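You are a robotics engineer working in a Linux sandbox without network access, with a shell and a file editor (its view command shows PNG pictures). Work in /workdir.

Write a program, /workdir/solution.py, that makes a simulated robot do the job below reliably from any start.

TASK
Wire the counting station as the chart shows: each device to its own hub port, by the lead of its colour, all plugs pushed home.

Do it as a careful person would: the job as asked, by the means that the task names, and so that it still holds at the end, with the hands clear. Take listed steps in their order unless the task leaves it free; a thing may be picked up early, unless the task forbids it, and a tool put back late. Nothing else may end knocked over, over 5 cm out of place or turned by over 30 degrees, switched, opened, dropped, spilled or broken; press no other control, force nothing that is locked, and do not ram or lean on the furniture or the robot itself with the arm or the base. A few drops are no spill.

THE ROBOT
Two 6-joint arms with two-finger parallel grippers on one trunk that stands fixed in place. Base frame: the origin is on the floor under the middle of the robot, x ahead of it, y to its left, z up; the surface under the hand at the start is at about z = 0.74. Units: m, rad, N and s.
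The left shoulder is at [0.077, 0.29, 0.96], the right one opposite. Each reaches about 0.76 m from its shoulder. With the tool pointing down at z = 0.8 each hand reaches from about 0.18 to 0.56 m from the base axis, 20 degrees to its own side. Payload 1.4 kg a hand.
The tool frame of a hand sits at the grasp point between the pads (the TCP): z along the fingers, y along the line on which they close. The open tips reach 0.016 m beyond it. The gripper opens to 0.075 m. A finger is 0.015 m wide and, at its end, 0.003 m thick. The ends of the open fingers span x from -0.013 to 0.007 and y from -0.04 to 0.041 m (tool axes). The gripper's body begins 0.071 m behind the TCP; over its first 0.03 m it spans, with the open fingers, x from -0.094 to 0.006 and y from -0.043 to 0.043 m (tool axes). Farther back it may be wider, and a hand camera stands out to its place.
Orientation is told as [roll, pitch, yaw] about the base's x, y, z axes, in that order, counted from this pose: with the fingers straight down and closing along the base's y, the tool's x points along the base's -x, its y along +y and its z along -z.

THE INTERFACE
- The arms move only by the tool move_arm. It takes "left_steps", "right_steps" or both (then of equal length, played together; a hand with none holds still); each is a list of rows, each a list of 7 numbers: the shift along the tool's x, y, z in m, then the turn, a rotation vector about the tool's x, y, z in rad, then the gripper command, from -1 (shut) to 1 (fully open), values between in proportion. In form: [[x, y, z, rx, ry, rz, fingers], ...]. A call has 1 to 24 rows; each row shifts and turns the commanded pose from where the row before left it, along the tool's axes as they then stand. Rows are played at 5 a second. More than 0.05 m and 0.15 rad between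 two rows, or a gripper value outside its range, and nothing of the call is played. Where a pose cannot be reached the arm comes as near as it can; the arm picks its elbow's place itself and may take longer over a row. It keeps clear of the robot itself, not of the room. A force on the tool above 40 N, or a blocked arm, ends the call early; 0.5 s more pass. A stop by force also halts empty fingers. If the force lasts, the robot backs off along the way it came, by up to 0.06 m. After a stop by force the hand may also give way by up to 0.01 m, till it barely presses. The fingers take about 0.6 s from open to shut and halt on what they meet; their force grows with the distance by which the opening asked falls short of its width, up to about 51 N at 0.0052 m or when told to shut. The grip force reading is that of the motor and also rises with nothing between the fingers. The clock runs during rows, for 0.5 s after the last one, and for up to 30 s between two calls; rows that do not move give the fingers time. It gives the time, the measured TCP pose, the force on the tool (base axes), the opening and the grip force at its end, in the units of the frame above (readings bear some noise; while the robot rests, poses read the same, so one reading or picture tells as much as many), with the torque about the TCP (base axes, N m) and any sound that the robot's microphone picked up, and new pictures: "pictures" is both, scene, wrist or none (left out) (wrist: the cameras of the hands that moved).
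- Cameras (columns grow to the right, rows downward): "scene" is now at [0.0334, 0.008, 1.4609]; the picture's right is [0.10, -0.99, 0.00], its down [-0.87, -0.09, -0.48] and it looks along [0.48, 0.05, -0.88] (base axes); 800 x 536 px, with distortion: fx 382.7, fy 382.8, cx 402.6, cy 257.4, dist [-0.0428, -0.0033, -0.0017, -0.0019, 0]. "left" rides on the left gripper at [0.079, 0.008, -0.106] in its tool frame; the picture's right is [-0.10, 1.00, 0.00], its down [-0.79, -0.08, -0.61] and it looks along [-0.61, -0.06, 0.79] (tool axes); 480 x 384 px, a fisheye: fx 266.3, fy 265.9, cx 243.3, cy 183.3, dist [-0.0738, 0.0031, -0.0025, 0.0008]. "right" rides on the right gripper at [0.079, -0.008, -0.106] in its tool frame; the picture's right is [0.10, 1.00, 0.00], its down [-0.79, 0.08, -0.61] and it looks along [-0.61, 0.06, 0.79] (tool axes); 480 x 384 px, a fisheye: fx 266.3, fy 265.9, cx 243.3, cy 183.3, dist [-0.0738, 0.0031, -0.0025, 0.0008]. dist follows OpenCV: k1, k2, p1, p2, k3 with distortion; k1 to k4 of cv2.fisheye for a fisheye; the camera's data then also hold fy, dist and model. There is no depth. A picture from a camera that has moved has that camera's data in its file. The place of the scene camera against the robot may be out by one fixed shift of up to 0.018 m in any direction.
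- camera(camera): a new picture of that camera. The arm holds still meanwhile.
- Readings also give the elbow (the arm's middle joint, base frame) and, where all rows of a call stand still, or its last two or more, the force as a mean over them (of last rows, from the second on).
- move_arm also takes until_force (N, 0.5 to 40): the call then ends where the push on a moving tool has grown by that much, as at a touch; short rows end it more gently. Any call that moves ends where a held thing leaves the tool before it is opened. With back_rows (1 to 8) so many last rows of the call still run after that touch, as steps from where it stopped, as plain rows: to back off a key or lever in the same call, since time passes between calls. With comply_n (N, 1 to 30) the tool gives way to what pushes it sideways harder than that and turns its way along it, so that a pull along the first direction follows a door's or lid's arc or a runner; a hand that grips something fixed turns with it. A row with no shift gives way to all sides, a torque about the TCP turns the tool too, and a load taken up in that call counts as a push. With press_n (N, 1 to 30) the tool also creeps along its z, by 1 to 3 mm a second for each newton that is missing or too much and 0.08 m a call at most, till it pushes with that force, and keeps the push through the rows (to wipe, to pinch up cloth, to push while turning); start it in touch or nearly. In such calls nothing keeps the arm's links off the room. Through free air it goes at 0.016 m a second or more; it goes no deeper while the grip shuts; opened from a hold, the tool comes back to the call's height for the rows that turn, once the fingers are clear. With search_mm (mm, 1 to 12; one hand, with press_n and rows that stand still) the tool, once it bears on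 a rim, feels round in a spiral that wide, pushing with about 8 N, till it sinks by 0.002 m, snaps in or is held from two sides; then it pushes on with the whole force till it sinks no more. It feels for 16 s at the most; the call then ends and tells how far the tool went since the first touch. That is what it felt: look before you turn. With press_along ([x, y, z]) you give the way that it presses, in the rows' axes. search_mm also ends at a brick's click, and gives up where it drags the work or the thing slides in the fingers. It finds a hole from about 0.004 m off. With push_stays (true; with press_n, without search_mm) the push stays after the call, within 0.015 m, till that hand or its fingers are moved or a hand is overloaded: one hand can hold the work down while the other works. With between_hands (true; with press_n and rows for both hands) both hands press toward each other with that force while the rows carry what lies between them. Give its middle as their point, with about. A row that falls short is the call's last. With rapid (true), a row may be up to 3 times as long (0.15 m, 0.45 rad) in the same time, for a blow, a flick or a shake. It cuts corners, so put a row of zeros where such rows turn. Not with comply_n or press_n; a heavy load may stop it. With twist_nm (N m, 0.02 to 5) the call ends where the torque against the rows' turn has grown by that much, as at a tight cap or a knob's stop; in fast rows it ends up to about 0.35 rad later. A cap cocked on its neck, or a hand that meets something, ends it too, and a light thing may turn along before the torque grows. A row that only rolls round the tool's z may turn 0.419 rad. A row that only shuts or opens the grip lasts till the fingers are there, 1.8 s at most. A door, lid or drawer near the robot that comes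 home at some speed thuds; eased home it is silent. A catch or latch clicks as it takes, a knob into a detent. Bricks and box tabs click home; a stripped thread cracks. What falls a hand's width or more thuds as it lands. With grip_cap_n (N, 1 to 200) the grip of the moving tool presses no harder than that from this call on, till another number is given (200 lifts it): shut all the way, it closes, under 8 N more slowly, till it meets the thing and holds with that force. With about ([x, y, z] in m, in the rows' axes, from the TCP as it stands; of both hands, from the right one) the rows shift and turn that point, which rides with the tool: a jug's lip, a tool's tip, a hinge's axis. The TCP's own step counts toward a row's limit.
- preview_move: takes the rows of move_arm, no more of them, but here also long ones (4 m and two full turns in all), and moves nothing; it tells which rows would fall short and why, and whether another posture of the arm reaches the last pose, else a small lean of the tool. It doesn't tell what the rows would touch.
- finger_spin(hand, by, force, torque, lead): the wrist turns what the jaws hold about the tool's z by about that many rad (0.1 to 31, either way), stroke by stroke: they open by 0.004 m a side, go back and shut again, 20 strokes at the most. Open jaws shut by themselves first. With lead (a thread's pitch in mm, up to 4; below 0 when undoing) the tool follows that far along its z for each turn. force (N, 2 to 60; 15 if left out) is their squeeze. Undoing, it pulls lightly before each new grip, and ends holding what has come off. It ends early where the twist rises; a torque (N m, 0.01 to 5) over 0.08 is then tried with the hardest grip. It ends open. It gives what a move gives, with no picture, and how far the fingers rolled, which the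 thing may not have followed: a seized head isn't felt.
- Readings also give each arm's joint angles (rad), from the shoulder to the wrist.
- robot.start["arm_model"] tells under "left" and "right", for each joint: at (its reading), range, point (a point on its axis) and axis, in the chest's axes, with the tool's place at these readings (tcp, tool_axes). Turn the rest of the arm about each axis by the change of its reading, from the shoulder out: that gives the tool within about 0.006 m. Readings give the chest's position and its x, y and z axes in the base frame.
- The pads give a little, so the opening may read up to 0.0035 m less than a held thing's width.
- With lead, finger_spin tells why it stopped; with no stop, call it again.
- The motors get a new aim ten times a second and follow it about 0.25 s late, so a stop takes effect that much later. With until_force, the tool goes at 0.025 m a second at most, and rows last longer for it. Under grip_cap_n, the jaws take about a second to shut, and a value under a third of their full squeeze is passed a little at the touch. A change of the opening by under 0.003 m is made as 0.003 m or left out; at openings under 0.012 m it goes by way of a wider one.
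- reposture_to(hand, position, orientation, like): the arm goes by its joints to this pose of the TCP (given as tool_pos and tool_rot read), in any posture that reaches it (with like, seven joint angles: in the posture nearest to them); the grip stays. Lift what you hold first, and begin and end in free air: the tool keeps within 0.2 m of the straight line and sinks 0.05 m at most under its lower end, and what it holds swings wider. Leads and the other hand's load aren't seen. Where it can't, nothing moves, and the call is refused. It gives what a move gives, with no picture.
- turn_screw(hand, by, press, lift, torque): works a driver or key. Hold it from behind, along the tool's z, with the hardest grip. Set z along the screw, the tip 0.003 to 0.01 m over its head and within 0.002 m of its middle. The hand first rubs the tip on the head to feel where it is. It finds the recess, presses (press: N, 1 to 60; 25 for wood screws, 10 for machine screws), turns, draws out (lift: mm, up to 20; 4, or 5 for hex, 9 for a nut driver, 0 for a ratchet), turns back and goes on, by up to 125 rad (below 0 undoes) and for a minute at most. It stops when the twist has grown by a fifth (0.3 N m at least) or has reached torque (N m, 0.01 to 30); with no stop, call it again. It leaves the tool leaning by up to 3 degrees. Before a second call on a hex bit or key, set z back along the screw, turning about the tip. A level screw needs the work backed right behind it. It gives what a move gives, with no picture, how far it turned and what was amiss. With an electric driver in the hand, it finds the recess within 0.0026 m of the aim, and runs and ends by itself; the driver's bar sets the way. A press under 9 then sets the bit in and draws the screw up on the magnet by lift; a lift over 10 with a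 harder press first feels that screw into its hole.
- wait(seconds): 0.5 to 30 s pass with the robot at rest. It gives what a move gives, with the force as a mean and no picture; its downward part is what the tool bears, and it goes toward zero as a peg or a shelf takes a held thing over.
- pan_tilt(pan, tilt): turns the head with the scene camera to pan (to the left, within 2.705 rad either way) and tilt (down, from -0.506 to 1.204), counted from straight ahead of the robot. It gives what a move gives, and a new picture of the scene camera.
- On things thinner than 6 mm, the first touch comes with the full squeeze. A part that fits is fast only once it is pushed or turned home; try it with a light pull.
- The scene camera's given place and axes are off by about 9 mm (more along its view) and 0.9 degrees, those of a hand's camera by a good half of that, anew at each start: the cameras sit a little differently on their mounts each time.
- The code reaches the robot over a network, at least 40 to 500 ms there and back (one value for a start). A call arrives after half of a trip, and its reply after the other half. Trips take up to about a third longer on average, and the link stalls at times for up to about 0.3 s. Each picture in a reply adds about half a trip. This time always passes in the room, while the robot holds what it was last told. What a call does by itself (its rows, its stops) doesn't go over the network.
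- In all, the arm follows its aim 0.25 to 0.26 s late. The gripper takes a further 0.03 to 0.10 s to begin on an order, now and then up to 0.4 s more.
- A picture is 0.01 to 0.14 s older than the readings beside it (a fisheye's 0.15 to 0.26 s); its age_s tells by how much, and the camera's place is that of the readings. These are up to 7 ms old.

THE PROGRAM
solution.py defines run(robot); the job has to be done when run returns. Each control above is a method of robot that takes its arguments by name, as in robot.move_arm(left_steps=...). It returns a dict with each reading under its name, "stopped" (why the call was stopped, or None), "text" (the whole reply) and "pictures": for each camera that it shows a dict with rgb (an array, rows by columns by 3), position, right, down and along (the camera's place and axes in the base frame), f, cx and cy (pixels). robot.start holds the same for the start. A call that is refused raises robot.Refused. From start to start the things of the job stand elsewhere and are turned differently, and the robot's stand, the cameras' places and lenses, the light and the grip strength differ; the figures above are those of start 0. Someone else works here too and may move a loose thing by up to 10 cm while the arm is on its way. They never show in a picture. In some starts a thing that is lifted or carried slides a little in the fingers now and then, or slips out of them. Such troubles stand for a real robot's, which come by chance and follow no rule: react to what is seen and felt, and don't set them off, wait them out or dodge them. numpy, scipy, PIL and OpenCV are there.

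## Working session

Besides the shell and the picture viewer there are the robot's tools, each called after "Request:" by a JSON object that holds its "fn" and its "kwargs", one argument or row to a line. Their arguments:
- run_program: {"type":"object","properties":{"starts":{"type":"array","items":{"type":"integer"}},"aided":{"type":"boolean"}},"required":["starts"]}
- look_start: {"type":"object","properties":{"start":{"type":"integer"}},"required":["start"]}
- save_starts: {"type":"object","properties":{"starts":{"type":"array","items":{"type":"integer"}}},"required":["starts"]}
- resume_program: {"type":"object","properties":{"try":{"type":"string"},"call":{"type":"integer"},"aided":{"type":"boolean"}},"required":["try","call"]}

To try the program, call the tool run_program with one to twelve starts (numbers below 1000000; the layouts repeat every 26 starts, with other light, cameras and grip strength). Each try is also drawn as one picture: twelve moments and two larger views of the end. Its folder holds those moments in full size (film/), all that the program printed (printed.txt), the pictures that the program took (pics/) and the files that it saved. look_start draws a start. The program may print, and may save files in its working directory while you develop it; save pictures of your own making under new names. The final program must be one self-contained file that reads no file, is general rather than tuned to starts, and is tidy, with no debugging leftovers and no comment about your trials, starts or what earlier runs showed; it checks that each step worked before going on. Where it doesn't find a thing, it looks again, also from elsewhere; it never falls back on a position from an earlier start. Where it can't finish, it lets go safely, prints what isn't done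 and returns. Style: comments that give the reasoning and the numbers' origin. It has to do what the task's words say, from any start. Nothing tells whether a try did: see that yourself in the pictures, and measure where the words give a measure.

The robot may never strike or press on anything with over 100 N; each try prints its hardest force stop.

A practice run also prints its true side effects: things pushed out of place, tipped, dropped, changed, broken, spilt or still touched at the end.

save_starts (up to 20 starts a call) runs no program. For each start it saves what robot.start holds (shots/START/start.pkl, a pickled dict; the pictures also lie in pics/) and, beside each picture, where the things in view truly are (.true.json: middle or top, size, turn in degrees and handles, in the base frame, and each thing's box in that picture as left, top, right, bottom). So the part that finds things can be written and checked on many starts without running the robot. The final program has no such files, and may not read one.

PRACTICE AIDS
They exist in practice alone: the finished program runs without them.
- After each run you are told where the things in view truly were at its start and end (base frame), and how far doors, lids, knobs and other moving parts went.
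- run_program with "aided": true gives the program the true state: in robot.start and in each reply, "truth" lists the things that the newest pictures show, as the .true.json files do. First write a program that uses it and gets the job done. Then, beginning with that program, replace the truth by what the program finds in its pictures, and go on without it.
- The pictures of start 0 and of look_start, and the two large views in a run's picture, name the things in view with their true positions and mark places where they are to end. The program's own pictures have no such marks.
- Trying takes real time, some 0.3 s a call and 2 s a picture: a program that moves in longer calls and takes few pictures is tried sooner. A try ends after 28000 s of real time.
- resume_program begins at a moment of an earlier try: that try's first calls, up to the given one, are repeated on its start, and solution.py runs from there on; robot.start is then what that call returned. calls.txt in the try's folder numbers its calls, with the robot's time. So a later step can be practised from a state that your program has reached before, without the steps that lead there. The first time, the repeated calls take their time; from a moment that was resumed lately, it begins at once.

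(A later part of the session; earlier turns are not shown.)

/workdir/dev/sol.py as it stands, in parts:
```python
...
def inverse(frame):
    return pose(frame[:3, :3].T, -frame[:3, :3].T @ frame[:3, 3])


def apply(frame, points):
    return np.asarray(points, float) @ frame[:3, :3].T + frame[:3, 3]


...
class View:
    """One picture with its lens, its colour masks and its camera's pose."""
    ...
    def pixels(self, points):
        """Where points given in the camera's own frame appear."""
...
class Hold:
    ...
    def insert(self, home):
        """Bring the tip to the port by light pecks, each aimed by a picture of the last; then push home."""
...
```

```bash
cd /workdir; cat dev/harness.py; cat dev/build.sh; cat solution.py; cat tmp/tops.py tmp/sheet.py; ls runs/015_start3 | head -30; ls runs/015_start3/pics | head; ls shots
```

```text
import sys,pickle,time,traceback,os
sys.path.insert(0,'/workdir/dev')
import sol
from sol import *
np.set_printoptions(linewidth=200,suppress=True)
REC=[];G=dict(verb=1,calls=0,t=0,job=None,img=0,truth=None)
def show(P): return '%s %s'%((P[:3,3]*1000).round(1),np.degrees(hand_angles(P)).round(1))
def showp(P): return '%s %s'%((P[:3,3]*1000).round(1),np.degrees(Rotation.from_matrix(P[:3,:3]).as_euler('xyz')).round(1))
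def desc(p): return 'None' if p is None else '%s %s%s(%4.0f,%4.0f,%4.0f) s%.0f f%.2f m%.2f'%(p.colour,p.kind,'^' if p.on_edge else '',*(p.middle[:2]*1000),np.degrees(heading(p.frame)),p.score,p.fill,p.match)
def say(*a): print('%4d %5.0f'%(G['calls'],G['t']),*a,flush=True)
class Spy:
    def __init__(s,r): s.r=r;s.start=r.start;s.Refused=r.Refused
    def __getattr__(s,k):
        f=getattr(s.r,k)
        def g(**kw):
            r=f(**kw);G['calls']+=1;G['t']=r.get('t',G['t'])
            if r.get('stopped') or r.get('heard') or 'out of reach' in r['text']: say('   !',k,r.get('stopped'),r.get('heard'),[l for l in r['text'].split('\n') if ': ' not in l or l.split(': ')[0] not in r])
            if 'truth' in r and r['truth']: G['truth']=r['truth']
            return r
        return g
def wrapm(cls,name,after=None,before=None):
    f=getattr(cls,name)
    def g(self,*a,**k):
        if before: before(self,*a,**k)
        r=f(self,*a,**k)
        if after: after(self,r,*a,**k)
        return r
    setattr(cls,name,g)
def overlay(view,plugs,name,centre=None,Z=4,W=130,H=110,pts=None):
    u=view.project(plugs[0].middle if centre is None else centre)
    x0,y0=int(u[0]-W/2),int(u[1]-H/2)
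    im=cv2.getRectSubPix(view.lens['rgb'],(W,H),(float(np.clip(x0+(W-1)/2,0,479)),float(np.clip(y0+(H-1)/2,0,383))))
    im=cv2.resize(im[:,:,::-1],None,fx=Z,fy=Z,interpolation=cv2.INTER_CUBIC)
    f=lambda px:((px-[x0,y0]+0.5)*Z-0.5)
    for p in plugs:
        for q in f(p.outline(view)[1]): cv2.circle(im,tuple(np.round(q).astype(int)),1,(255,255,255),-1)
        m=view.project(apply(p.frame,p.shape.metal));cv2.polylines(im,[np.round(f(m[hull(m)])).astype(np.int32)],True,(255,0,255),1)
    if pts is not None:
        for q in f(view.project(pts)): cv2.circle(im,tuple(np.round(q).astype(int)),2,(0,255,255),-1)
    im=np.ascontiguousarray(im[::-1,::-1]) if view.lens['model']=='fisheye' else im
    cv2.putText(im,'%d c%d %s'%(G['img'],G['calls'],name),(5,18),0,0.6,(0,255,255),2)
    cv2.imwrite('ov_%03d.jpg'%G['img'],im);G['img']+=1
def topview(view,name):
    y,x=np.meshgrid(np.arange(0.58,-0.6,-0.0015),np.arange(0.14,-0.27,-0.0015))
    u=view.project(np.stack([x,y,0*x+0.004],-1)).astype(np.float32)
    im=cv2.remap(view.lens['rgb'],u[...,0],u[...,1],cv2.INTER_CUBIC)[:,:,::-1].copy()
    cv2.putText(im,name,(5,18),0,0.6,(0,255,255),2)
    return im
def a_look(arm,v,*a,**k):
    G['view']=v
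    REC.append(dict(kind='look',call=G['calls'],side=arm.side,lens={k:x for k,x in v.lens.items() if k!='rgb'},pose=v.pose.copy(),tool=arm.pose,mount=arm.mount,marks=v.marks,joints=arm.joints,read=arm.read,command=arm.command))
wrapm(Arm,'look',a_look)
def a_play(arm,r,*a,**k):
    G['F']=arm.base[:3,:3]@r[arm.side+'_force']
    if G['verb']>1: say('     ',arm.side[0],show(arm.pose),'lag',((arm.read[:3,3]-arm.command[:3,3])*1000).round(1),'F',G['F'].round(1),'w',arm.width)
wrapm(Arm,'play',a_play)
def checkpoint(job):
    r=job.robot;job.robot=None
    for a in job.arms: a.robot=None
    pickle.dump((job,G['calls']),open('cp_%03d.pkl'%G['calls'],'wb'))
    job.robot=r
    for a in job.arms: a.robot=r
def slim(v):
    v.rgb=v.value=v.tints=v.masks=None
def a_survey(job,r):
    say('SURVEY home',sorted(job.home))
    cv2.imwrite('top_%03d.jpg'%G['calls'],topview(job.view,'call %d'%G['calls']))
    keep=job.view;import copy;job.view=copy.copy(keep);slim(job.view)
    for a in job.arms: slim(a.eye)
    checkpoint(job);job.view=keep
wrapm(Job,'survey',a_survey)
wrapm(Job,'loose_plugs',lambda j,r,v,*a:(say('  sees',v.lens['model'][:4],*map(desc,r.values())),[overlay(v,[p for p in r.values() if p],'hover',Z=2,W=260,H=220) for _ in [0] if v.lens['model']=='fisheye' and any(r.values())]))
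wrapm(Job,'detour',lambda j,r,*a,**k:say('  detour',r[0].arm.side,'pitch',r[0].pitch,'rev',r[0].reverse,'roll',r[0].roll,'->',desc(r[1])))
wrapm(Hold,'take',lambda h,r:(say('  took',h.arm.side,'pitch',h.grasp.pitch,desc(h.plug),'w %.1f'%(h.arm.width*1000),'held',showp(h.held),'end in plug',(apply(inverse(h.held),FINGER_END)*1000).round(1)),overlay(G['view'],[h.plug],'take')))
wrapm(Hold,'measure',lambda h,r,*a:(say('  measured',showp(h.held),'m%.2f'%h.plug.match,'end in plug',(apply(inverse(h.held),FINGER_END)*1000).round(1)),overlay(G['view'],[h.plug],'measure')))
def a_hlook(h,v,*a):
    tip=apply(h.plug.frame,[h.plug.shape.tip,0,0]);port=min(range(8),key=lambda i:abs(PORTS[i][1]-tip[1]))
    if tip[0]>-0.02:
        e=tip-port_frame(port)[:3,3]
        say('    tip',h.plug.kind,(e*1000).round(1),'rpy',np.degrees(Rotation.from_matrix(h.plug.frame[:3,:3]).as_euler('xyz')).round(1),'F',G['F'].round(1),'marks',v.marks)
        if G['verb']>0: overlay(v,[h.plug],'tip',pts=apply(port_frame(port),[[0,0,0]]))
wrapm(Hold,'look',a_hlook)
def a_prep(job,r):
    for a in job.arms: say('cal',a.side,len(a.sightings),a.fingertip_pixels() is not None,np.degrees(a.errors[:6]).round(1))
    say('station',showp(job.station.frame))
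wrapm(Job,'prepare',a_prep)
def start(robot,cp=None):
    spy=Spy(robot)
    if cp:
        job,G['calls']=pickle.load(open(cp,'rb'));job.robot=spy
        for a in job.arms: a.robot=spy
    else:
        job=Job(spy);job.prepare()
    G['job']=job
    return job
def finish():
    pickle.dump(REC,open('rec.pkl','wb'))
    say('END home',sorted(G['job'].home) if G['job'] else None,'cpu %.0f'%time.process_time())
#!/bin/bash
cd /workdir/dev; cat p[0-9]_*.py > sol.py
import sys; sys.path.insert(0,'/workdir/dev')
from harness import *
def run(robot):
    try:
        job=start(robot)
        job.work()
    finally:
        finish()
import sys,glob,cv2,numpy as np
d=sys.argv[1];a=int(sys.argv[2]) if len(sys.argv)>2 else 0;b=int(sys.argv[3]) if len(sys.argv)>3 else a+12
F=sorted(glob.glob('/workdir/runs/%s*/top_*.jpg'%d))[a:b]
T=[cv2.imread(f) for f in F]
while len(T)%2: T.append(T[0]*0)
cv2.imwrite('/workdir/tmp/a.png',np.vstack([np.hstack(T[i:i+2]) for i in range(0,len(T),2)]))
import sys,glob,cv2,numpy as np
d=sys.argv[1];a=int(sys.argv[2]) if len(sys.argv)>2 else 0;b=int(sys.argv[3]) if len(sys.argv)>3 else a+12
n=int(sys.argv[4]) if len(sys.argv)>4 else 4
F=sorted(glob.glob('/workdir/runs/%s/ov_*.jpg'%d))[a:b]
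w=1600//n;h=w*11//13
T=[cv2.resize(cv2.imread(f),(w,h),interpolation=cv2.INTER_AREA) for f in F]
while len(T)%n: T.append(T[0]*0)
cv2.imwrite('/workdir/tmp/a.png',np.vstack([np.hstack(T[i:i+n]) for i in range(0,len(T),n)]))
calls.txt
cp_021.pkl
cp_051.pkl
cp_099.pkl
cp_151.pkl
cp_202.pkl
cp_215.pkl
cp_269.pkl
cp_321.pkl
cp_353.pkl
cp_403.pkl
cp_452.pkl
cp_478.pkl
cp_528.pkl
cp_552.pkl
cp_599.pkl
cp_648.pkl
cp_666.pkl
cp_679.pkl
cp_701.pkl
cp_705.pkl
cp_709.pkl
cp_713.pkl
cp_717.pkl
cp_721.pkl
cp_740.pkl
cp_744.pkl
cp_758.pkl
cp_771.pkl
cp_824.pkl
000_left.json
000_left.png
000_right.json
000_right.png
000_scene.json
000_scene.png
006_scene.json
006_scene.png
007_left.json
007_left.png
0
1
10
11
12
2
3
4
5
6
7
8
9
```

View /workdir/start0/pics/000_scene.png

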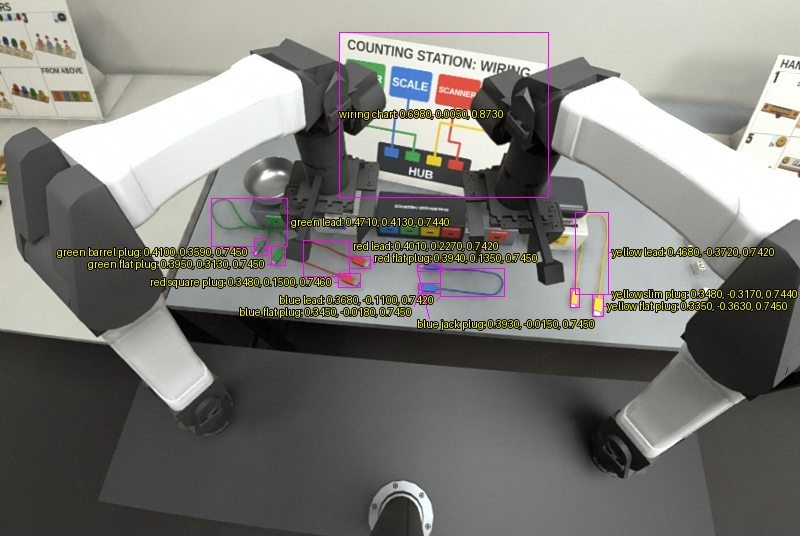

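```bash
cd /workdir; python3 tmp/tops.py 015 0 12; head -c 16000 runs/015_start3/printed.txt
```

```text
  20    43 cal left 6 True [-0.3 -0.  -0.3 -3.  -0.3 -2.2]
  20    43 cal right 5 True [ 0.2  0.1  0.4 -0.2  2.7  0.5]
  20    43 station [470.2   5.4 740. ] [0. 0. 0.]
  21    43 SURVEY home []
  21    43   sees radi blue flat( -95,-114,  80) s522 f0.85 m0.87 blue jack( -48,-122,  79) s322 f0.81 m0.82
  22    49   sees fish blue flat( -96,-113,  79) s450 f0.88 m0.95 blue jack( -48,-123,  79) s258 f0.75 m0.93
  26    55   took right pitch -0.65 blue flat( -96,-113,  80) s450 f0.88 m0.77 w 15.8 held [-13.    0.   26.1] [180.  -37.6 180. ] end in plug [-20.4   0.   -2.9]
  30    65   measured [-16.2   0.4  17.9] [-179.7  -19.2  179.4] m0.62 end in plug [-20.6  -0.2  -5.1]
  31    68     tip flat [-9.5  3.8  2.4] rpy [ 0.3 -0.3  0.1] F [-0.7 -0.7  0.6] marks 257
  33    72     tip flat [ 1.7 -1.6  0.3] rpy [-0.1 -0.1  0.2] F [-1.2 -1.5 -0.3] marks 231
  35    76     tip flat [1.6 1.1 0.5] rpy [ 0.2 -0.3  0.1] F [-1.8  0.3  0.1] marks 240
  37    80     tip flat [1.7 1.1 1.1] rpy [ 0.1 -0.2  0.3] F [-1.9 -0.6  0.3] marks 238
  39    84     tip flat [1.6 0.5 0.2] rpy [ 0.2 -0.6  0.3] F [-2.2 -1.   0.5] marks 237
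  40    86     tip flat [ 2.1  0.6 -0.2] rpy [0.2 0.3 0.6] F [-8.4 -0.4  0.6] marks 236
  41    90     tip flat [ 2.   0.5 -0.4] rpy [0.3 0.6 0.5] F [-6.9 -0.3  0. ] marks 234
  42    96     tip flat [ 2.1  0.2 -0.4] rpy [0.4 0.6 0.4] F [-6.1  1.4  2.1] marks 233
  43   102    ! move_arm stopped in row 24 (right hand): the arm was blocked; the commanded pose is now the measured one None []
  44   102     tip flat [-0.  -8.7 -1.8] rpy [ 0.9  2.  -0.7] F [-0.1 -0.6 -0.8] marks 224
blue flat plug: the plug does not go home
  51   114 SURVEY home []
  51   114   sees radi blue flat( -54,  66, -13) s535 f0.91 m0.94 blue jack(-134, -38, -52) s341 f0.87 m0.95
  52   120   sees fish blue flat( -52,  65, -12) s361 f0.81 m0.79 None
  56   126   took left pitch -0.65 blue flat( -52,  65, -13) s361 f0.81 m0.65 w 15.8 held [-12.3   0.   24.1] [180.  -38.8 180. ] end in plug [-18.6   0.   -4.6]
  59   134   measured [-5.3  0.3 23.9] [179.8 -53.9 179.6] m0.82 end in plug [-12.4  -0.2  -3.7]
  60   138     tip flat [-11.3  -0.5  -0.2] rpy [-0.2  0.4  0.1] F [-1.1  0.4  0. ] marks 268
  62   142     tip flat [-2.4 -1.6 -2. ] rpy [ 0.4  0.8 -0.4] F [-4.5 -0.1  0.1] marks 263
  64   146     tip flat [-2.5 -2.4  0.8] rpy [ 0.2  0.5 -0.4] F [-3.9  0.5  0.8] marks 269
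  66   150     tip flat [-2.4  0.  -0.5] rpy [ 0.2  0.8 -0.5] F [-4.1  0.8  0.7] marks 270
  67   152     tip flat [-2.3 -0.  -1.5] rpy [ 0.7  1.1 -0.8] F [-13.5   0.2   3.6] marks 265
  69   156     tip flat [-2.6 -0.6 -0.9] rpy [ 0.2  0.8 -0.6] F [-3.8 -0.6  1.7] marks 271
  71   160     tip flat [-2.6  0.2 -1.3] rpy [ 0.3  1.  -0.8] F [-5.2  0.4  0.8] marks 270
  73   164     tip flat [-2.5  0.4 -0.4] rpy [ 0.2  0.9 -0.8] F [-4.   0.6 -0.4] marks 263
  74   166     tip flat [-2.6  0.3 -0.8] rpy [ 0.6  1.3 -1.1] F [-13.    1.4   3.3] marks 263
  76   170     tip flat [-2.6 -0.  -1.5] rpy [ 0.3  1.  -0.4] F [-4.6  0.9  0.9] marks 264
  78   174     tip flat [-2.7 -0.2 -0.4] rpy [ 0.1  0.9 -0.4] F [-3.7  0.   0.5] marks 267
  79   177     tip flat [-2.8 -0.3 -1. ] rpy [ 0.6  1.2 -1.3] F [-14.1  -0.1   4.5] marks 269
  81   181     tip flat [-2.5  1.5 -0.3] rpy [ 0.5  0.7 -0.4] F [-4.3  1.   1. ] marks 266
  83   185     tip flat [-2.5 -0.5  3. ] rpy [ 0.5  0.6 -0.7] F [-8.5  1.6  6. ] marks 277
  85   189     tip flat [-2.5  1.  -3.7] rpy [ 0.6  1.3 -0.9] F [-2.7  0.1 -0.3] marks 260
  87   192     tip flat [-2.6 -0.1 -0.3] rpy [ 0.5  1.1 -0.8] F [-4.3 -0.1  1.1] marks 268
  88   195     tip flat [-2.6 -0.2 -1.1] rpy [ 1.1  1.6 -1.2] F [-15.1   0.6   4.1] marks 259
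  90   199     tip flat [-2.8  0.9 -0.5] rpy [ 0.2  1.2 -0.6] F [-4.   0.6  0.2] marks 265
  92   203     tip flat [-2.6 -0.4 -1.5] rpy [ 0.5  1.4 -0.9] F [-4.5  0.9  1.4] marks 259
blue flat plug: the tip does not find the port
  99   214 SURVEY home []
  99   214   sees radi blue flat( -66,  68,  -8) s539 f0.92 m0.95 blue jack( -89, -29, -33) s312 f0.84 m0.97
 100   220   sees fish blue flat( -64,  67,  -8) s379 f0.86 m0.74 None
 104   226   took left pitch -0.65 blue flat( -65,  67,  -8) s379 f0.86 m0.67 w 15.8 held [-11.3   0.   23.6] [180.  -38.7 180. ] end in plug [-17.4   0.   -4.3]
 107   234   measured [-6.3 -0.  24.1] [ 179.5  -52.9 -179.8] m0.90 end in plug [-13.3   0.   -4.1]
 108   239     tip flat [-9.8  0.5 -0.9] rpy [-0.1  0.3  0. ] F [-0.5  1.1  1.5] marks 276
 110   242     tip flat [-1.4 -1.5 -0.6] rpy [ 0.4  0.3 -0.3] F [-3.   0.2  0.8] marks 265
 112   246     tip flat [-1.3 -0.5 -0.3] rpy [ 0.4  0.5 -0.5] F [-3.8  0.4  0.7] marks 272
 113   248     tip flat [-1.3 -0.6 -1.1] rpy [ 0.9  1.1 -0.9] F [-12.8  -0.4   4.5] marks 268
 115   253     tip flat [-1.5 -2.1 -0.2] rpy [ 0.3  0.6 -0.6] F [-3.4  0.9  0.7] marks 262
 117   257     tip flat [-1.5  0.9  1. ] rpy [ 0.3  0.5 -0.3] F [-3.2  0.1  0.6] marks 274
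 119   260     tip flat [-1.3 -0.8  0.1] rpy [ 0.2  0.5 -0.4] F [-3.6  0.4  0.4] marks 266
 120   263     tip flat [-1.3 -0.8 -0.6] rpy [ 0.9  0.9 -0.8] F [-13.4  -0.4   3.8] marks 266
 122   267     tip flat [-1.3 -0.  -0.5] rpy [ 0.   0.5 -0.2] F [-3.8  0.3  0.1] marks 271
 123   269     tip flat [-1.4 -0.  -0.9] rpy [ 0.7  0.8 -0.7] F [-13.   -0.9   2.9] marks 267
 125   274     tip flat [-1.3 -0.3  0.3] rpy [ 0.5  0.5 -0.2] F [-4.   0.4  1.2] marks 271
 126   276     tip flat [-1.3 -0.4 -0.1] rpy [ 0.7  0.8 -0.8] F [-13.8   0.9   3.6] marks 266
 128   280     tip flat [-1.4 -0.9 -0.4] rpy [ 0.3  0.6 -0.5] F [-3.4  0.1  0. ] marks 265
 129   283     tip flat [-1.5 -0.9 -0.9] rpy [ 0.8  1.  -1. ] F [-12.2   0.5   4. ] marks 264
 131   287     tip flat [-1.4  0.6 -0.3] rpy [ 0.3  0.6 -0.3] F [-2.7 -0.2 -0.6] marks 266
 132   289     tip flat [-1.5  0.6 -0.7] rpy [ 0.8  1.1 -0.7] F [-13.9   0.9   3.8] marks 266
 134   294     tip flat [-1.5 -0.9  0.7] rpy [ 0.3  0.6 -0.5] F [-3.7  0.2  0.3] marks 271
 136   297     tip flat [-1.4  0.6  0.7] rpy [ 0.4  0.4 -0.5] F [-2.6 -0.5  0.6] marks 269
 137   300     tip flat [-1.4  0.5 -0.1] rpy [ 1.   1.2 -0.7] F [-13.7   0.9   3.4] marks 266
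 139   304     tip flat [-1.4 -1.   0.4] rpy [ 0.1  0.6 -0.3] F [-2.1 -0.2  0.6] marks 269
 141   308     tip flat [-1.4 -0.4  0.1] rpy [ 0.1  0.2 -0.4] F [-2.3 -0.5 -0.4] marks 270
 142   310     tip flat [-1.2 -0.5 -0.3] rpy [ 0.9  0.9 -0.8] F [-13.3   0.6   2.3] marks 268
 144   314     tip flat [-1.4 -0.7  0.9] rpy [ 0.   0.6 -0.3] F [-3.4 -0.5  0.5] marks 269
blue flat plug: the tip does not find the port
 151   326 SURVEY home []
 151   326   sees radi blue flat( -70,  67,  -7) s526 f0.91 m0.91 blue jack( -80, -25, -26) s304 f0.80 m0.97
 152   332   sees fish blue flat( -70,  66,  -6) s319 f0.76 m0.61 None
 156   338   took left pitch -0.65 blue flat( -71,  66,  -6) s319 f0.76 m0.46 w 15.8 held [-11.    0.   22.7] [180.  -37.8 180. ] end in plug [-16.7   0.   -4.5]
 159   345   measured [-8.9 -0.3 24.8] [-179.9  -50.8 -179.1] m0.72 end in plug [-15.6   0.1  -5.2]
 160   350     tip flat [-8.9  1.4 -0.1] rpy [0.  0.4 0. ] F [-1.6  0.5  0.6] marks 266
 162   353     tip flat [-0.1 -0.5 -3. ] rpy [ 0.2  0.6 -0.2] F [-2.3  0.4  0.6] marks 258
 164   357     tip flat [-0.7 -3.1  1.7] rpy [-0.   0.4 -0.5] F [-2.6  0.7  0.4] marks 272
 166   361     tip flat [-0.7 -0.9 -0.1] rpy [ 0.3  0.5 -0.7] F [-3.1 -0.1  0.8] marks 267
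 167   363     tip flat [-0.4 -1.  -0.5] rpy [ 0.3  0.8 -1. ] F [-12.1   0.4   1.8] marks 267
 169   368     tip flat [-0.7  0.2  0.2] rpy [ 0.2  0.7 -0.5] F [-3.6 -0.4 -0.6] marks 271
 170   370     tip flat [-0.6  0.1 -0.5] rpy [ 0.7  1.  -1. ] F [-14.1   0.7   3.3] marks 264
 172   374     tip flat [-0.9  1.6 -4.8] rpy [ 0.5  0.8 -0.3] F [ 0.   0.2 -0.7] marks 253
 174   378     tip flat [-0.9 -0.8  2.7] rpy [ 0.5  0.6 -0.6] F [-3.8  0.   1.4] marks 276
 176   382     tip flat [-0.6  0.1  1. ] rpy [ 0.3  0.6 -0.3] F [-3.6  1.6  1. ] marks 272
 178   386     tip flat [-0.4 -0.   0.8] rpy [ 0.4  0.8 -0.4] F [-3.3  0.8  1.2] marks 276
 179   388     tip flat [-0.8 -0.1 -0.2] rpy [ 0.9  1.3 -0.8] F [-14.5   1.    3.1] marks 261
 181   392     tip flat [-0.5  0.7 -0.8] rpy [ 0.2  0.6 -0.2] F [-2.3  0.  -0.9] marks 268
 183   396     tip flat [-0.7 -0.1  0.9] rpy [ 0.3  0.7 -0.4] F [-3.5  0.6  0.7] marks 272
 184   398     tip flat [-0.8 -0.2  0.2] rpy [ 0.9  1.3 -1.1] F [-14.1  -0.5   2.7] marks 273
 186   403     tip flat [ 0.1 -0.4 -1.5] rpy [ 0.3  1.  -0.5] F [-1.3 -1.2 -0.7] marks 269
 188   407     tip flat [-0.7  0.1  0.6] rpy [ 0.3  0.8 -0.8] F [-3.8 -0.6  0.4] marks 277
 189   409     tip flat [-0.6  0.1 -0.4] rpy [ 0.8  1.4 -1.1] F [-11.9   0.5   2.8] marks 265
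 191   413     tip flat [-0.7 -0.   0.3] rpy [ 0.2  0.8 -0.5] F [-4.1  0.6  1.1] marks 273
 192   416     tip flat [ 2.1  0.2 -2.8] rpy [ 0.5  1.6 -0.9] F [-7.9 -0.1 -1.4] marks 265
 193   419     tip flat [ 4.2  0.2 -2.8] rpy [ 0.3  1.7 -1.1] F [-9.   0.1  0.9] marks 261
 194   424     tip flat [ 6.1  0.1 -2.6] rpy [-0.2  1.2 -1.2] F [-6.9 -0.6 -0.6] marks 263
 195   430    ! move_arm None snap []
 196   432     tip flat [ 7.9  0.2 -2.5] rpy [-0.6  1.3 -0.9] F [-8.7  1.3 -0.3] marks 258
 202   440 SURVEY home [2]
 202   440   sees radi red flat( -45, 113, -94) s510 f0.81 m0.97 red square( -93, 117, -94) s472 f0.78 m0.97
 202   440   detour left pitch 0 rev True roll 0 -> red flat( -70, 210, -75) s0 f0.00 m0.00
 203   447   sees fish red flat( -45, 112, -94) s422 f0.79 m0.92 red square( -94, 117, -95) s412 f0.73 m0.79
 207   454   took left pitch 0 red flat( -45, 112, -94) s422 f0.79 m0.89 w 16.0 held [18.2  0.   9.9] [180.    0.3   0. ] end in plug [-13.2   0.   -6. ]
 215   471 SURVEY home [2]
 215   471   sees radi red flat( -69, 213, -80) s539 f0.86 m0.93 red square(-104, 210, -71) s512 f0.81 m0.97
 216   477   sees fish red flat( -69, 211, -80) s358 f0.86 m0.87 red square(-105, 210, -72) s544 f0.96 m0.93
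 220   483   took left pitch -0.65 red flat( -70, 210, -79) s358 f0.86 m0.89 w 15.8 held [-11.6   0.   24.8] [180.  -38.4 180. ] end in plug [-18.5   0.   -3.4]
 224   493   measured [-11.2  -0.1  17.4] [ 179.4  -29.5 -179.5] m0.66 end in plug [-14.8   0.   -6.8]
 225   496     tip flat [-9.1 -0.8  1.3] rpy [ 0.2  0.1 -0.3] F [-0.2  1.1  0.6] marks 256
 227   500     tip flat [-1.6 -0.8  0.2] rpy [ 0.4  0.6 -0.3] F [-1.3 -1.   0. ] marks 253
 228   502     tip flat [-1.6 -0.9  0.2] rpy [ 0.9  1.1 -0.6] F [-10.1   0.5   1.7] marks 255
 230   507     tip flat [-1.6 -1.7  0.4] rpy [ 0.2  0.5 -0.4] F [-2.1  0.   1.4] marks 259
 232   511     tip flat [-1.2 -0.5  0.2] rpy [ 0.2  0.9 -0.6] F [-4.4  2.5  0.1] marks 255
 233   513     tip flat [-1.3 -0.6 -0.4] rpy [ 0.3  1.3 -1. ] F [-9.7  0.6  0.5] marks 253
 235   518     tip flat [-1.5 -0.6 -0.6] rpy [ 0.1  0.6 -0.5] F [-2.2  0.3  1.1] marks 257
 236   520     tip flat [-1.3 -0.6 -0.8] rpy [ 0.4  1.  -0.7] F [-9.2 -0.1  2.1] marks 256
 238   525     tip flat [-1.1 -0.1 -0.9] rpy [ 0.2  0.8 -0.7] F [-4.2 -0.1  1.1] marks 254
 239   527     tip flat [-1.3 -0.1 -0.9] rpy [ 0.5  1.1 -0.9] F [-10.7   1.7   1.1] marks 253
 241   531     tip flat [-1.2 -0.4 -0.3] rpy [ 0.1  0.8 -0.7] F [-3.  -0.4  0. ] marks 253
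 242   534     tip flat [-1.4 -0.5 -0.3] rpy [ 0.6  1.2 -1. ] F [-12.6   1.5   0.5] marks 254
 244   538     tip flat [-1.5 -1.3 -0.1] rpy [-0.   0.7 -0.8] F [-2.3 -1.3  0.6] marks 256
 246   542     tip flat [-1.5  1.1  0.4] rpy [ 0.3  0.8 -0.8] F [-3.  -0.7  0.9] marks 252
 248   546     tip flat [-1.3  1.1 -0.5] rpy [ 0.3  0.8 -0.5] F [-3.2  1.8  0.1] marks 250
 250   550     tip flat [-1.4  0.6 -0.4] rpy [ 0.6  0.7 -0.9] F [-2.8  0.7  0.5] marks 252
 251   552     tip flat [-0.9  0.6 -1. ] rpy [ 0.7  1.1 -0.9] F [-9.7 -0.8  1.3] marks 252
 253   557     tip flat [-1.6  0.3 -0.6] rpy [ 0.7  0.7 -0.7] F [-3.2  1.9 -0.2] marks 250
 254   559     tip flat [-1.2  0.3 -0.8] rpy [ 1.   1.3 -0.8] F [-11.2   1.3   1.5] marks 253
 256   564     tip flat [-1.5  0.1 -0.5] rpy [ 0.4  1.  -0.7] F [-2.8 -0.1  1.2] marks 252
 257   566     tip flat [-1.3 -0.1 -0.6] rpy [ 0.9  1.5 -1.1] F [-9.8  0.8  1.3] marks 254
 259   571     tip flat [-1.1 -0.9 -0.5] rpy [ 0.4  0.9 -0.6] F [-3.5  0.3  1.3] marks 252
 261   575     tip flat [-1.1  0.3  0.6] rpy [ 0.6  0.8 -0.8] F [-3.2  1.1  1. ] marks 253
 262   577     tip flat [-1.1  0.1  0.4] rpy [ 1.   1.7 -1.1] F [-10.3   2.8   2.8] marks 257
red flat plug: the tip does not find the port
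 269   590 SURVEY home [2]
 269   590   sees radi red flat( -64, -64, -17) s462 f0.84 m0.83 red square(-129,  46,  77) s482 f0.82 m0.90
 270   596   sees fish red flat( -66, -64, -17) s330 f0.76 m0.62 None
 274   602   took right pitch -0.65 red flat( -67, -63, -16) s330 f0.76 m0.51 w 15.8 held [-11.4   0.   23.4] [180.  -37.3 180. ] end in plug [-17.5   0.   -4.1]
 277   610   measured [-14.9   0.1  16.8] [ 179.4  -32.5 -179.7] m0.64 end in plug [-17.2  -0.1 -10. ]
 278   613     tip flat [-8.7  0.  -0.2] rpy [-0.   0.3  0.1] F [-0.2  0.  -0.9] marks 254
 280   617     tip flat [-1.1  3.5  0.5] rpy [0.2 0.4 0.5] F [-2.9 -0.5  0.4] marks 247
 282   621     tip flat [-1.3  0.6  0.6] rpy [-0.2  0.5  0.4] F [-2.3  0.7  1. ] marks 245
 283   624     tip flat [-1.   0.5 -0.1] rpy [-0.2  1.1  0.9] F [-9.8 -0.5 -0.5] marks 244
 285   628     tip flat [-1.3 -0.5 -0.7] rpy [-0.1  0.7  0.6] F [-2.9  0.3  0.1] marks 242
 286   630     tip flat [-1.1 -0.6 -1.1] rpy [-0.2  1.5  0.9] F [-8.7 -0.1  0.6] marks 243
 288   635     tip flat [-1.3 -1.8  0.2] rpy [-0.2  0.7  0.4] F [-0.8  0.6 -0.3] marks 241
 290   639     tip flat [-1.4  1.6  0.8] rpy [0.1 0.4 0.8] F [-2.   0.4 -0.1] marks 245
 292   643     tip flat [-1.4 -0.2 -0. ] rpy [0.2 0.5 0.4] F [-2.5  0.9  0.3] marks 242
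 293   645     tip flat [-1.1 -0.1 -1. ] rpy [0.1 1.8 1. ] F [-9.8 -1.6  0.4] marks 236
 295   650     tip flat [-1.4 -0.9  0. ] rpy [-0.   0.7  0.5] F [-2.3 -0.1 -0.4] marks 243
 296   652     tip flat [-0.8 -1.  -0.9] rpy [0.1 1.5 0.8] F [-10.1  -0.4   0.4] marks 239
 298   657     tip flat [-1.4  0.2 -0.2] rpy [0.1 0.6 0.8] F [-2.7  0.3 -0.2] marks 240
 299   659     tip flat [-1.1  0.  -0.8] rpy [-0.   1.1  0.9] F [-9.4 -1.2  0.6] marks 240
 301   664     tip flat [-1.2 -0.7 -0.1] rpy [0.2 0.5 0.5] F [-1.8  0.1 -0.9] marks 244
 302   666     tip flat [-0.8 -0.7 -1. ] rpy [0.  1.1 0.9] F [-9.9  0.3  0.4] marks 242
 304   671     tip flat [-1.2 -1.6  0.1] rpy [-0.2  0.4  0.3] F [-2.9 -0.3  0.1] marks 242
 306   674     tip flat [-1.2  0.3 -1. ] rpy [-0.2  0.5  0.5] F [-2.1  0.2  0. ] marks 241
 308   678     tip flat [-1.1  0.2  0.3] rpy [0.3 0.4 0.5] F [-2.3  0.2  0.7] marks 243
 309   681     tip flat [-0.9  0.2 -0.4] rpy [0.2 1.5 0.9] F [-8.8  0.1  0.6] marks 241
 311   685     tip flat [-1.2 -1.9 -0.3] rpy [0.  0.6 0.5] F [-1.9  0.7  0.9] marks 240
 313   689     tip flat [-1.3  0.4  0.1] rpy [0.2 0.6 0.5] F [-2.4 -0.6  0.1] marks 244
 314   692     tip flat [-0.9  0.1 -0.5] rpy [0.2 1.3 0.9] F [-9.8 -0.4  0.5] marks 238
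red flat plug: the tip does not find the port
 321   704 SURVEY home [2]
 321   704   sees radi red flat( -59, -57,  15) s494 f0.87 m0.86 red square( -36, -77,  24) s500 f0.87 m0.93
 322   710   sees fish red flat( -33, -76,  23) s388 f0.89 m0.56 red square^( -42, -77,  24) s402 f0.95 m0.69
 323   713   sees fish red flat( -29, -73,-155) s345 f0.84 m0.63 red square( -38, -78,  25) s439 f0.94 m0.77
 323   713   detour left pitch 0 rev False roll 0 -> red flat(-100, -90,   0) s0 f0.00 m0.00
 327   726   sees fish red flat( -63, -55,   9) s205 f0.50 m0.47 red square( -34, -75,  26) s270 f0.55 m0.78
 330   738   sees fish red flat( -64, -56,  14) s204 f0.60 m0.42 red square( -37, -77,  26) s483 f0.94 m0.82
 334   744   took right pitch -0.65 red flat( -63, -56,  12) s204 f0.60 m0.43 w 16.0 held [-9.4  0.  25.3] [180.  -38.1 180. ] end in plug [-17.1   0.   -1.5]
 337   752   measured [-8.5  0.1 27.7] [ 178.3  -58.4 -178.5] m0.73 end in plug [-17.   -0.3  -5.3]
 338   758     tip flat [-8.7 -2.9 -0.7] rpy [ 0.1  0.4 -0.1] F [ 0.8  0.2 -1. ] marks 254
 340   761     
```

View /workdir/tmp/a.png

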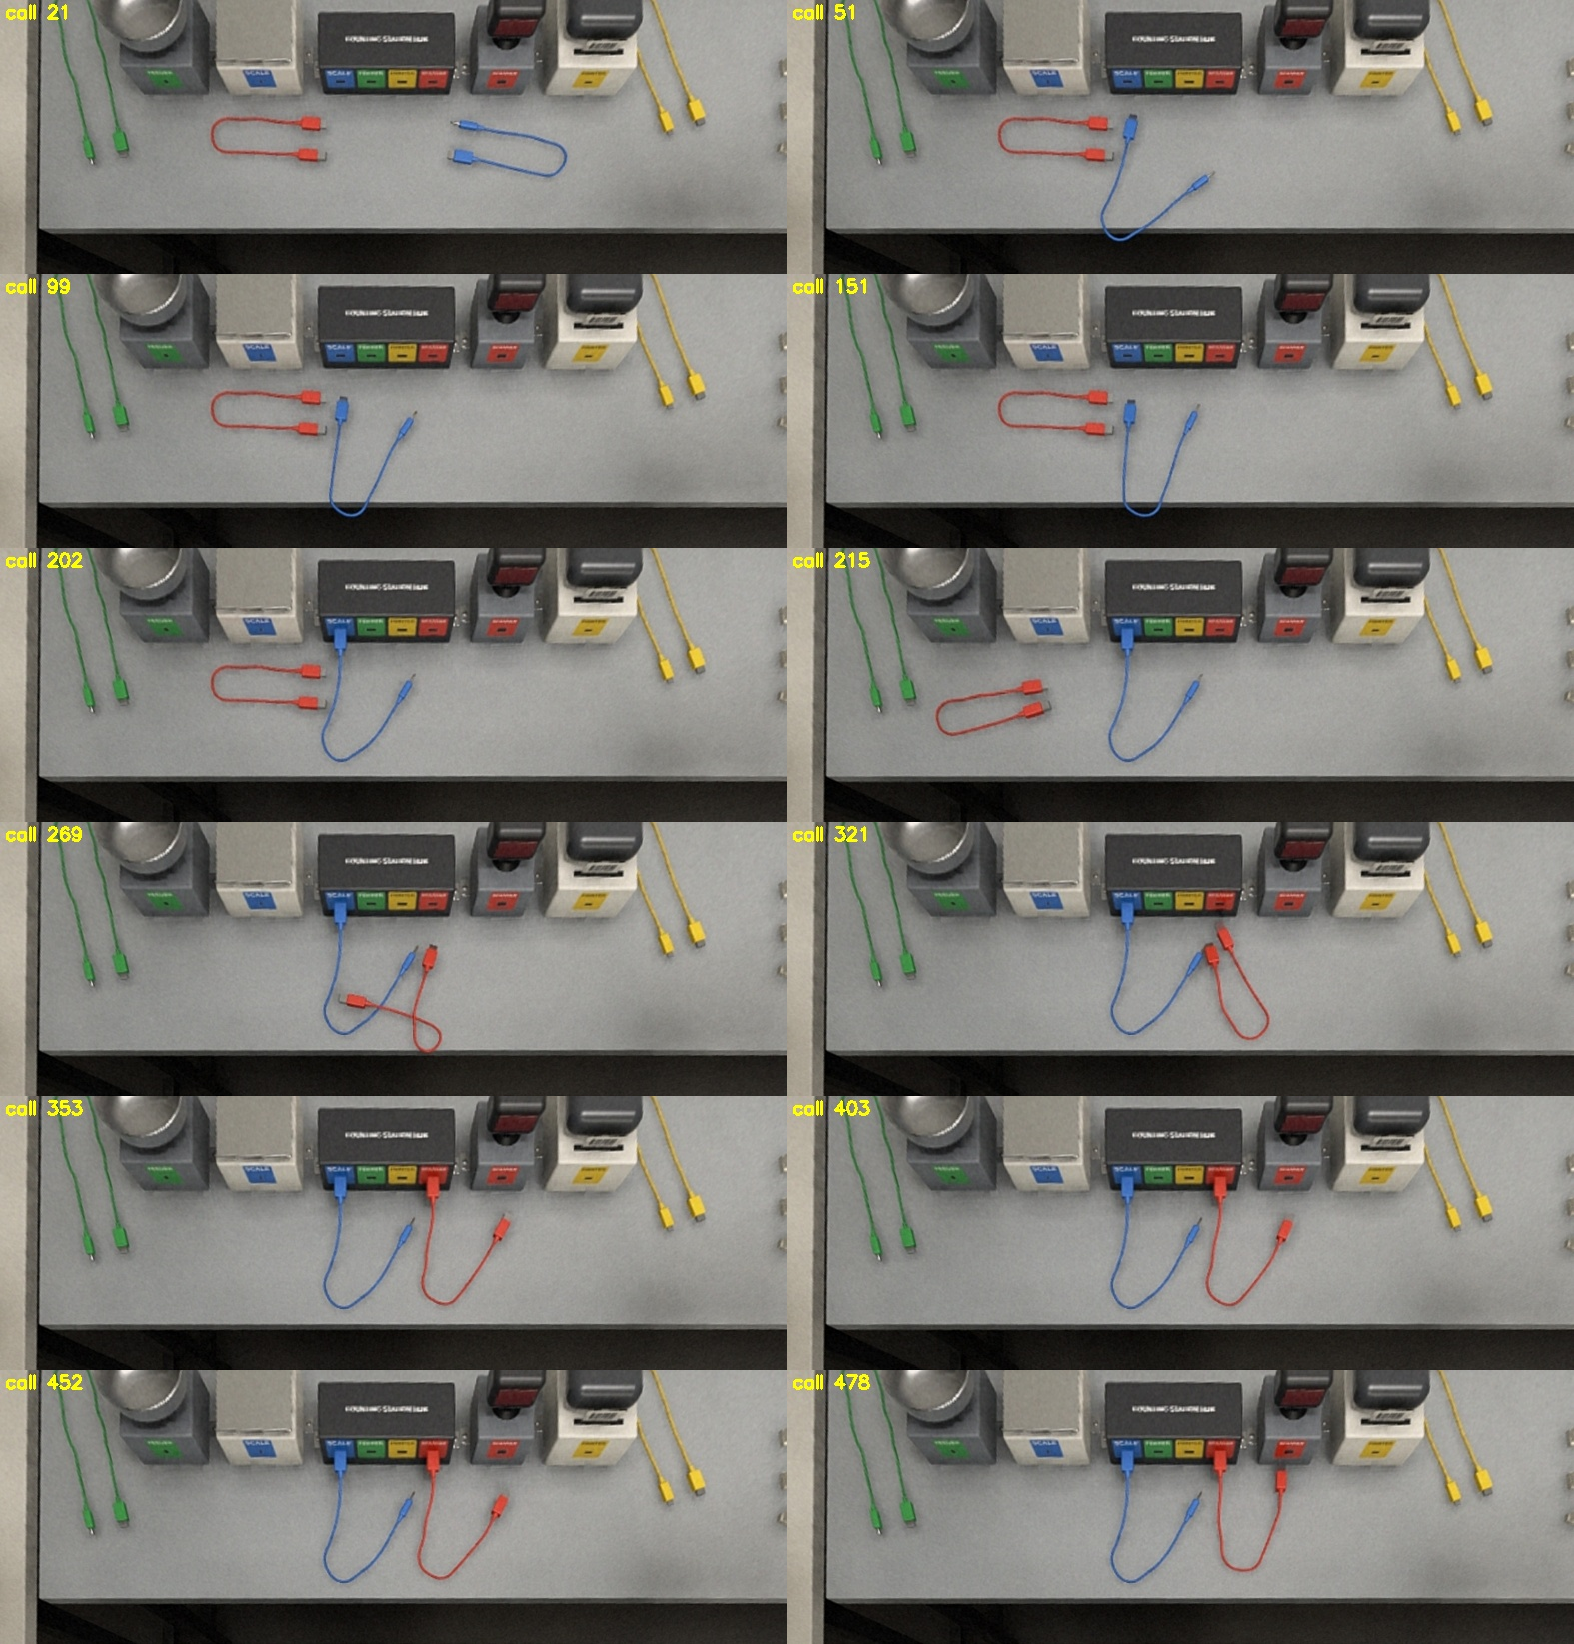

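```bash
cd /workdir; head -50 runs/015_start3/calls.txt | cut -c1-150; ls runs/015_start3/pics | wc -l; ls runs/015_start3/pics | grep png | head -40; cat runs/015_start3/pics/007_left.json
```

```text
1 2.7 s move_arm
2 3.6 s reposture_to
3 5.2 s move_arm
4 6.1 s reposture_to
5 6.3 s camera
6 9.9 s move_arm
7 12.2 s move_arm
8 15.0 s move_arm
9 17.5 s move_arm
10 20.0 s move_arm
11 21.5 s move_arm
12 24.7 s move_arm
13 25.6 s reposture_to
14 28.8 s move_arm
15 31.1 s move_arm
16 33.9 s move_arm
17 36.4 s move_arm
18 38.9 s move_arm
19 42.3 s move_arm
20 43.3 s reposture_to
21 43.5 s camera
22 48.8 s move_arm
23 51.1 s move_arm
24 52.0 s move_arm
25 53.5 s move_arm
26 55.3 s move_arm
27 61.1 s move_arm
28 62.6 s move_arm
29 65.4 s move_arm
30 65.6 s camera
31 68.2 s move_arm
32 69.3 s move_arm
33 72.1 s move_arm
34 73.4 s move_arm
35 76.0 s move_arm
36 77.3 s move_arm
37 79.8 s move_arm
38 81.1 s move_arm
39 83.6 s move_arm
40 86.1 s move_arm
41 90.2 s move_arm
42 96.1 s move_arm
43 102.4 s move_arm
44 102.6 s camera
45 104.7 s move_arm
46 106.3 s move_arm
47 107.4 s move_arm
48 108.8 s move_arm
49 112.9 s move_arm
50 114.0 s reposture_to
922
000_left.png
000_right.png
000_scene.png
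006_scene.png
007_left.png
008_left.png
010_left.png
011_left.png
013_left.png
014_left.png
018_right.png
019_right.png
021_right.png
022_right.png
024_right.png
028_scene.png
029_right.png
033_right.png
040_right.png
041_right.png
044_right.png
047_right.png
049_right.png
052_right.png
053_right.png
055_right.png
056_right.png
060_right.png
068_scene.png
069_left.png
073_left.png
078_left.png
079_left.png
082_left.png
084_left.png
087_left.png
088_left.png
091_left.png
093_left.png
095_left.png
{"position": [0.2217, 0.1802, 0.9272], "right": [0.2783, 0.9596, 0.0428], "down": [0.3751, -0.1495, 0.9149], "along": [0.8843, -0.2385, -0.4015], "f": 266.3, "cx": 243.3, "cy": 183.3, "fy": 265.9, "dist": [-0.0738, 0.0031, -0.0025, 0.0008], "model": "fisheye", "age_s": 0.192}
```

```bash
cd /workdir; grep -E "took|measured" runs/015_start3/printed.txt | cut -c1-170; cat > tmp/rec.py <<'E'
import sys,pickle,glob,json,cv2,numpy as np
sys.path.insert(0,'/workdir/dev')
from sol import *
def load(run):
    d=glob.glob('/workdir/runs/%s*'%run)[0]
    R=[r for r in pickle.load(open(d+'/rec.pkl','rb'))]
    J={}
    for f in sorted(glob.glob(d+'/pics/*_left.json')+glob.glob(d+'/pics/*_right.json')):
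        j=json.load(open(f));J.setdefault(tuple(np.round(j['position'],4))+tuple(np.round(j['along'],4)),[]).append(f[:-5]+'.png')
    for r in R:
        if r['kind']=='look':
            k=tuple(np.round(r['lens']['position'],4))+tuple(np.round(r['lens']['along'],4))
            r['file']=J.get(k,[None])[0]
    return R
def view_of(r):
    v=View(dict(r['lens'],rgb=cv2.imread(r['file'])[:,:,::-1].copy()));v.pose=r['pose'].copy();return v
if __name__=='__main__':
    R=load('015');print(len(R),sum(r['file'] is None for r in R))
E
python3 tmp/rec.py
```

```text
  26    55   took right pitch -0.65 blue flat( -96,-113,  80) s450 f0.88 m0.77 w 15.8 held [-13.    0.   26.1] [180.  -37.6 180. ] end in plug [-20.4   0.   -2.9]
  30    65   measured [-16.2   0.4  17.9] [-179.7  -19.2  179.4] m0.62 end in plug [-20.6  -0.2  -5.1]
  43   102    ! move_arm stopped in row 24 (right hand): the arm was blocked; the commanded pose is now the measured one None []
  56   126   took left pitch -0.65 blue flat( -52,  65, -13) s361 f0.81 m0.65 w 15.8 held [-12.3   0.   24.1] [180.  -38.8 180. ] end in plug [-18.6   0.   -4.6]
  59   134   measured [-5.3  0.3 23.9] [179.8 -53.9 179.6] m0.82 end in plug [-12.4  -0.2  -3.7]
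 104   226   took left pitch -0.65 blue flat( -65,  67,  -8) s379 f0.86 m0.67 w 15.8 held [-11.3   0.   23.6] [180.  -38.7 180. ] end in plug [-17.4   0.   -4.3]
 107   234   measured [-6.3 -0.  24.1] [ 179.5  -52.9 -179.8] m0.90 end in plug [-13.3   0.   -4.1]
 156   338   took left pitch -0.65 blue flat( -71,  66,  -6) s319 f0.76 m0.46 w 15.8 held [-11.    0.   22.7] [180.  -37.8 180. ] end in plug [-16.7   0.   -4.5]
 159   345   measured [-8.9 -0.3 24.8] [-179.9  -50.8 -179.1] m0.72 end in plug [-15.6   0.1  -5.2]
 207   454   took left pitch 0 red flat( -45, 112, -94) s422 f0.79 m0.89 w 16.0 held [18.2  0.   9.9] [180.    0.3   0. ] end in plug [-13.2   0.   -6. ]
 220   483   took left pitch -0.65 red flat( -70, 210, -79) s358 f0.86 m0.89 w 15.8 held [-11.6   0.   24.8] [180.  -38.4 180. ] end in plug [-18.5   0.   -3.4]
 224   493   measured [-11.2  -0.1  17.4] [ 179.4  -29.5 -179.5] m0.66 end in plug [-14.8   0.   -6.8]
 274   602   took right pitch -0.65 red flat( -67, -63, -16) s330 f0.76 m0.51 w 15.8 held [-11.4   0.   23.4] [180.  -37.3 180. ] end in plug [-17.5   0.   -4.1]
 277   610   measured [-14.9   0.1  16.8] [ 179.4  -32.5 -179.7] m0.64 end in plug [-17.2  -0.1 -10. ]
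 334   744   took right pitch -0.65 red flat( -63, -56,  12) s204 f0.60 m0.43 w 16.0 held [-9.4  0.  25.3] [180.  -38.1 180. ] end in plug [-17.1   0.   -1.5]
 337   752   measured [-8.5  0.1 27.7] [ 178.3  -58.4 -178.5] m0.73 end in plug [-17.   -0.3  -5.3]
 358   798   took right pitch -0.65 red square( -60,-171, -29) s442 f0.92 m0.87 w 13.9 held [-13.4   0.   24.4] [180.  -37.8 180. ] end in plug [-19.7   0.   -4.7]
 361   802   measured [-16.1   0.6  20.5] [-179.8  -27.6  179.7] m0.69 end in plug [-20.8  -0.5  -5.9]
 408   904   took right pitch -0.65 red square( -61,-165, -25) s444 f0.93 m0.84 w 13.9 held [-13.    0.   24.4] [180.  -38.4 180. ] end in plug [-19.3   0.   -4.6]
 411   909   measured [-15.2   0.6  20.5] [-179.9  -28.8  179.5] m0.70 end in plug [-19.9  -0.5  -5.8]
 457  1008   took right pitch -0.65 red square( -63,-169, -28) s404 f0.84 m0.75 w 14.0 held [-13.6   0.   25. ] [180.  -38.4 180. ] end in plug [-20.2   0.   -4.5]
 460  1012   measured [-15.5   0.4  20.9] [ 179.5  -30.7 -179.4] m0.70 end in plug [-20.1  -0.5  -6.2]
 470  1041    ! move_arm stopped in row 16 (right hand): the arm was blocked (hand on something outside); the commanded pose is now the measured one None []
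 483  1063   took right pitch -0.65 red square( -27,-160,  -4) s372 f0.82 m0.61 w 14.1 held [-11.7   0.   22.7] [180.  -38.9 180. ] end in plug [-17.2   0.   -5.2]
 486  1067   measured [-13.1   0.3  20.1] [ 179.8  -36.4 -179.9] m0.66 end in plug [-17.   -0.3  -7.4]
 520  1148    ! move_arm stopped in row 17 (right hand): the arm was blocked; the commanded pose is now the measured one None []
 533  1170   took right pitch -0.65 red square( -48,-164, -15) s407 f0.91 m0.63 w 14.1 held [-12.4   0.   23.3] [180.  -38.2 180. ] end in plug [-18.2   0.   -5. ]
 536  1175   measured [-13.9   0.4  21.2] [ 179.8  -36.7 -179.4] m0.65 end in plug [-18.2  -0.6  -7.1]
 544  1200    ! move_arm stopped in row 17 (right hand): the arm was blocked; the commanded pose is now the measured one None []
 556  1222   took right pitch -0.65 red square( -43,-163, -12) s371 f0.87 m0.59 w 14.1 held [-10.4   0.   22.6] [180.  -38.2 180. ] end in plug [-16.1   0.   -4.3]
 559  1226   measured [-10.6   0.3  21.6] [-179.3  -31.5  179.1] m0.64 end in plug [-16.2  -0.1  -3.4]
 591  1310    ! move_arm stopped in row 18 (right hand): the arm was blocked (hand on something outside); the commanded pose is now the measured one None []
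 604  1332   took right pitch -0.65 red square( -36,-161,  -7) s408 f0.93 m0.81 w 13.9 held [-12.5   0.   22.8] [180.  -38.3 180. ] end in plug [-18.    0.   -5.5]
 607  1336   measured [-14.9   0.6  19.3] [-179.7  -29.4  179.4] m0.69 end in plug [-18.9  -0.4  -6.9]
 652  1435   took left pitch -0.65 blue jack( -65, -28, -29) s253 f0.87 m0.60 w 8.8 held [-12.6   0.   24.9] [180. -38. 180.] end in plug [-19.4   0.   -3.8]
 655  1441   measured [-12.1  -0.5  23.9] [ 179.1  -39.4 -178.3] m0.59 end in plug [-18.2   0.1  -4.8]
 671  1476   took right pitch -0.3 yellow slim( -43,-420,-160) s320 f0.86 m0.84 w 11.8 held [16.8  0.   7.8] [180.   17.5   0. ] end in plug [-13.7   0.   -4.3]
 684  1508   took right pitch -0.65 yellow slim(-101,-422,-116) s326 f0.90 m0.80 w 11.8 held [-11.9   0.   24. ] [180.  -35.8 180. ] end in plug [-18.4   0.   -3.4]
 688  1518   measured [-10.6   1.2  23.8] [-179.6  -34.8  178.5] m0.78 end in plug [-17.3  -0.8  -2.6]
 749  1668   took left pitch 0 green barrel( -86, 445,-166) s288 f0.80 m0.86 w 9.9 held [18.1  0.  10.2] [180.   -0.1   0. ] end in plug [-13.    0.   -5.8]
 763  1702   took left pitch 0 green barrel(-105, 454, 131) s313 f0.82 m0.87 w 9.9 held [-14.5   0.   10.1] [180.   -0.2 180. ] end in plug [-19.5   0.   -5.9]
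 776  1731   took left pitch -0.76 green barrel(-114, 469, 106) s241 f0.84 m0.47 w 9.9 held [-10.7   0.   26.6] [180.  -43.2 180. ] end in plug [-18.7   0.   -3.1]
 780  1742   measured [-20.9  -0.5  24.2] [ 179.7  -22.8 -179.7] m0.55 end in plug [-27.1   0.3  -2.5]
 828  1852   took left pitch -0.76 green barrel( -77, 317, -31) s231 f0.82 m0.50 w 9.8 held [-8.8  0.  25.2] [180.  -44.1 180. ] end in plug [-16.3   0.   -3. ]
 831  1860   measured [-7.   0.8 30.2] [-179.9  -56.7  179.6] m0.86 end in plug [-18.5  -0.7  -2.3]
 838  1887    ! move_arm stopped in row 24 (left hand): the arm was blocked; the commanded pose is now the measured one None []
417 0
```

```bash
cd /workdir; cat > tmp/crops.py <<'E'
import sys;sys.path.insert(0,'/workdir/tmp')
from rec import *
run=sys.argv[1];calls=list(map(int,sys.argv[2].split(',')));Z=5;W,H=76,90
R=load(run);T=[]
for c in calls:
    r=[r for r in R if r['kind']=='look' and r['call']<=c][-1];v=view_of(r)
    u=v.pixels(apply(inverse(r['mount']),[0,0,0.015]))
    im=cv2.getRectSubPix(v.lens['rgb'],(W,H),(float(u[0]),float(u[1])))
    im=cv2.resize(im[::-1,::-1,::-1],None,fx=Z,fy=Z,interpolation=cv2.INTER_CUBIC)
    cv2.putText(im,'%d'%r['call'],(5,18),0,0.6,(0,255,255),2);T.append(im)
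n=4
while len(T)%n: T.append(T[0]*0)
cv2.imwrite('/workdir/tmp/a.png',np.vstack([np.hstack(T[i:i+n]) for i in range(0,len(T),n)]))
E
python3 tmp/crops.py 015 26,30,31,33,220,224,358,361,652,655,684,688
```

```text
(no output)
```

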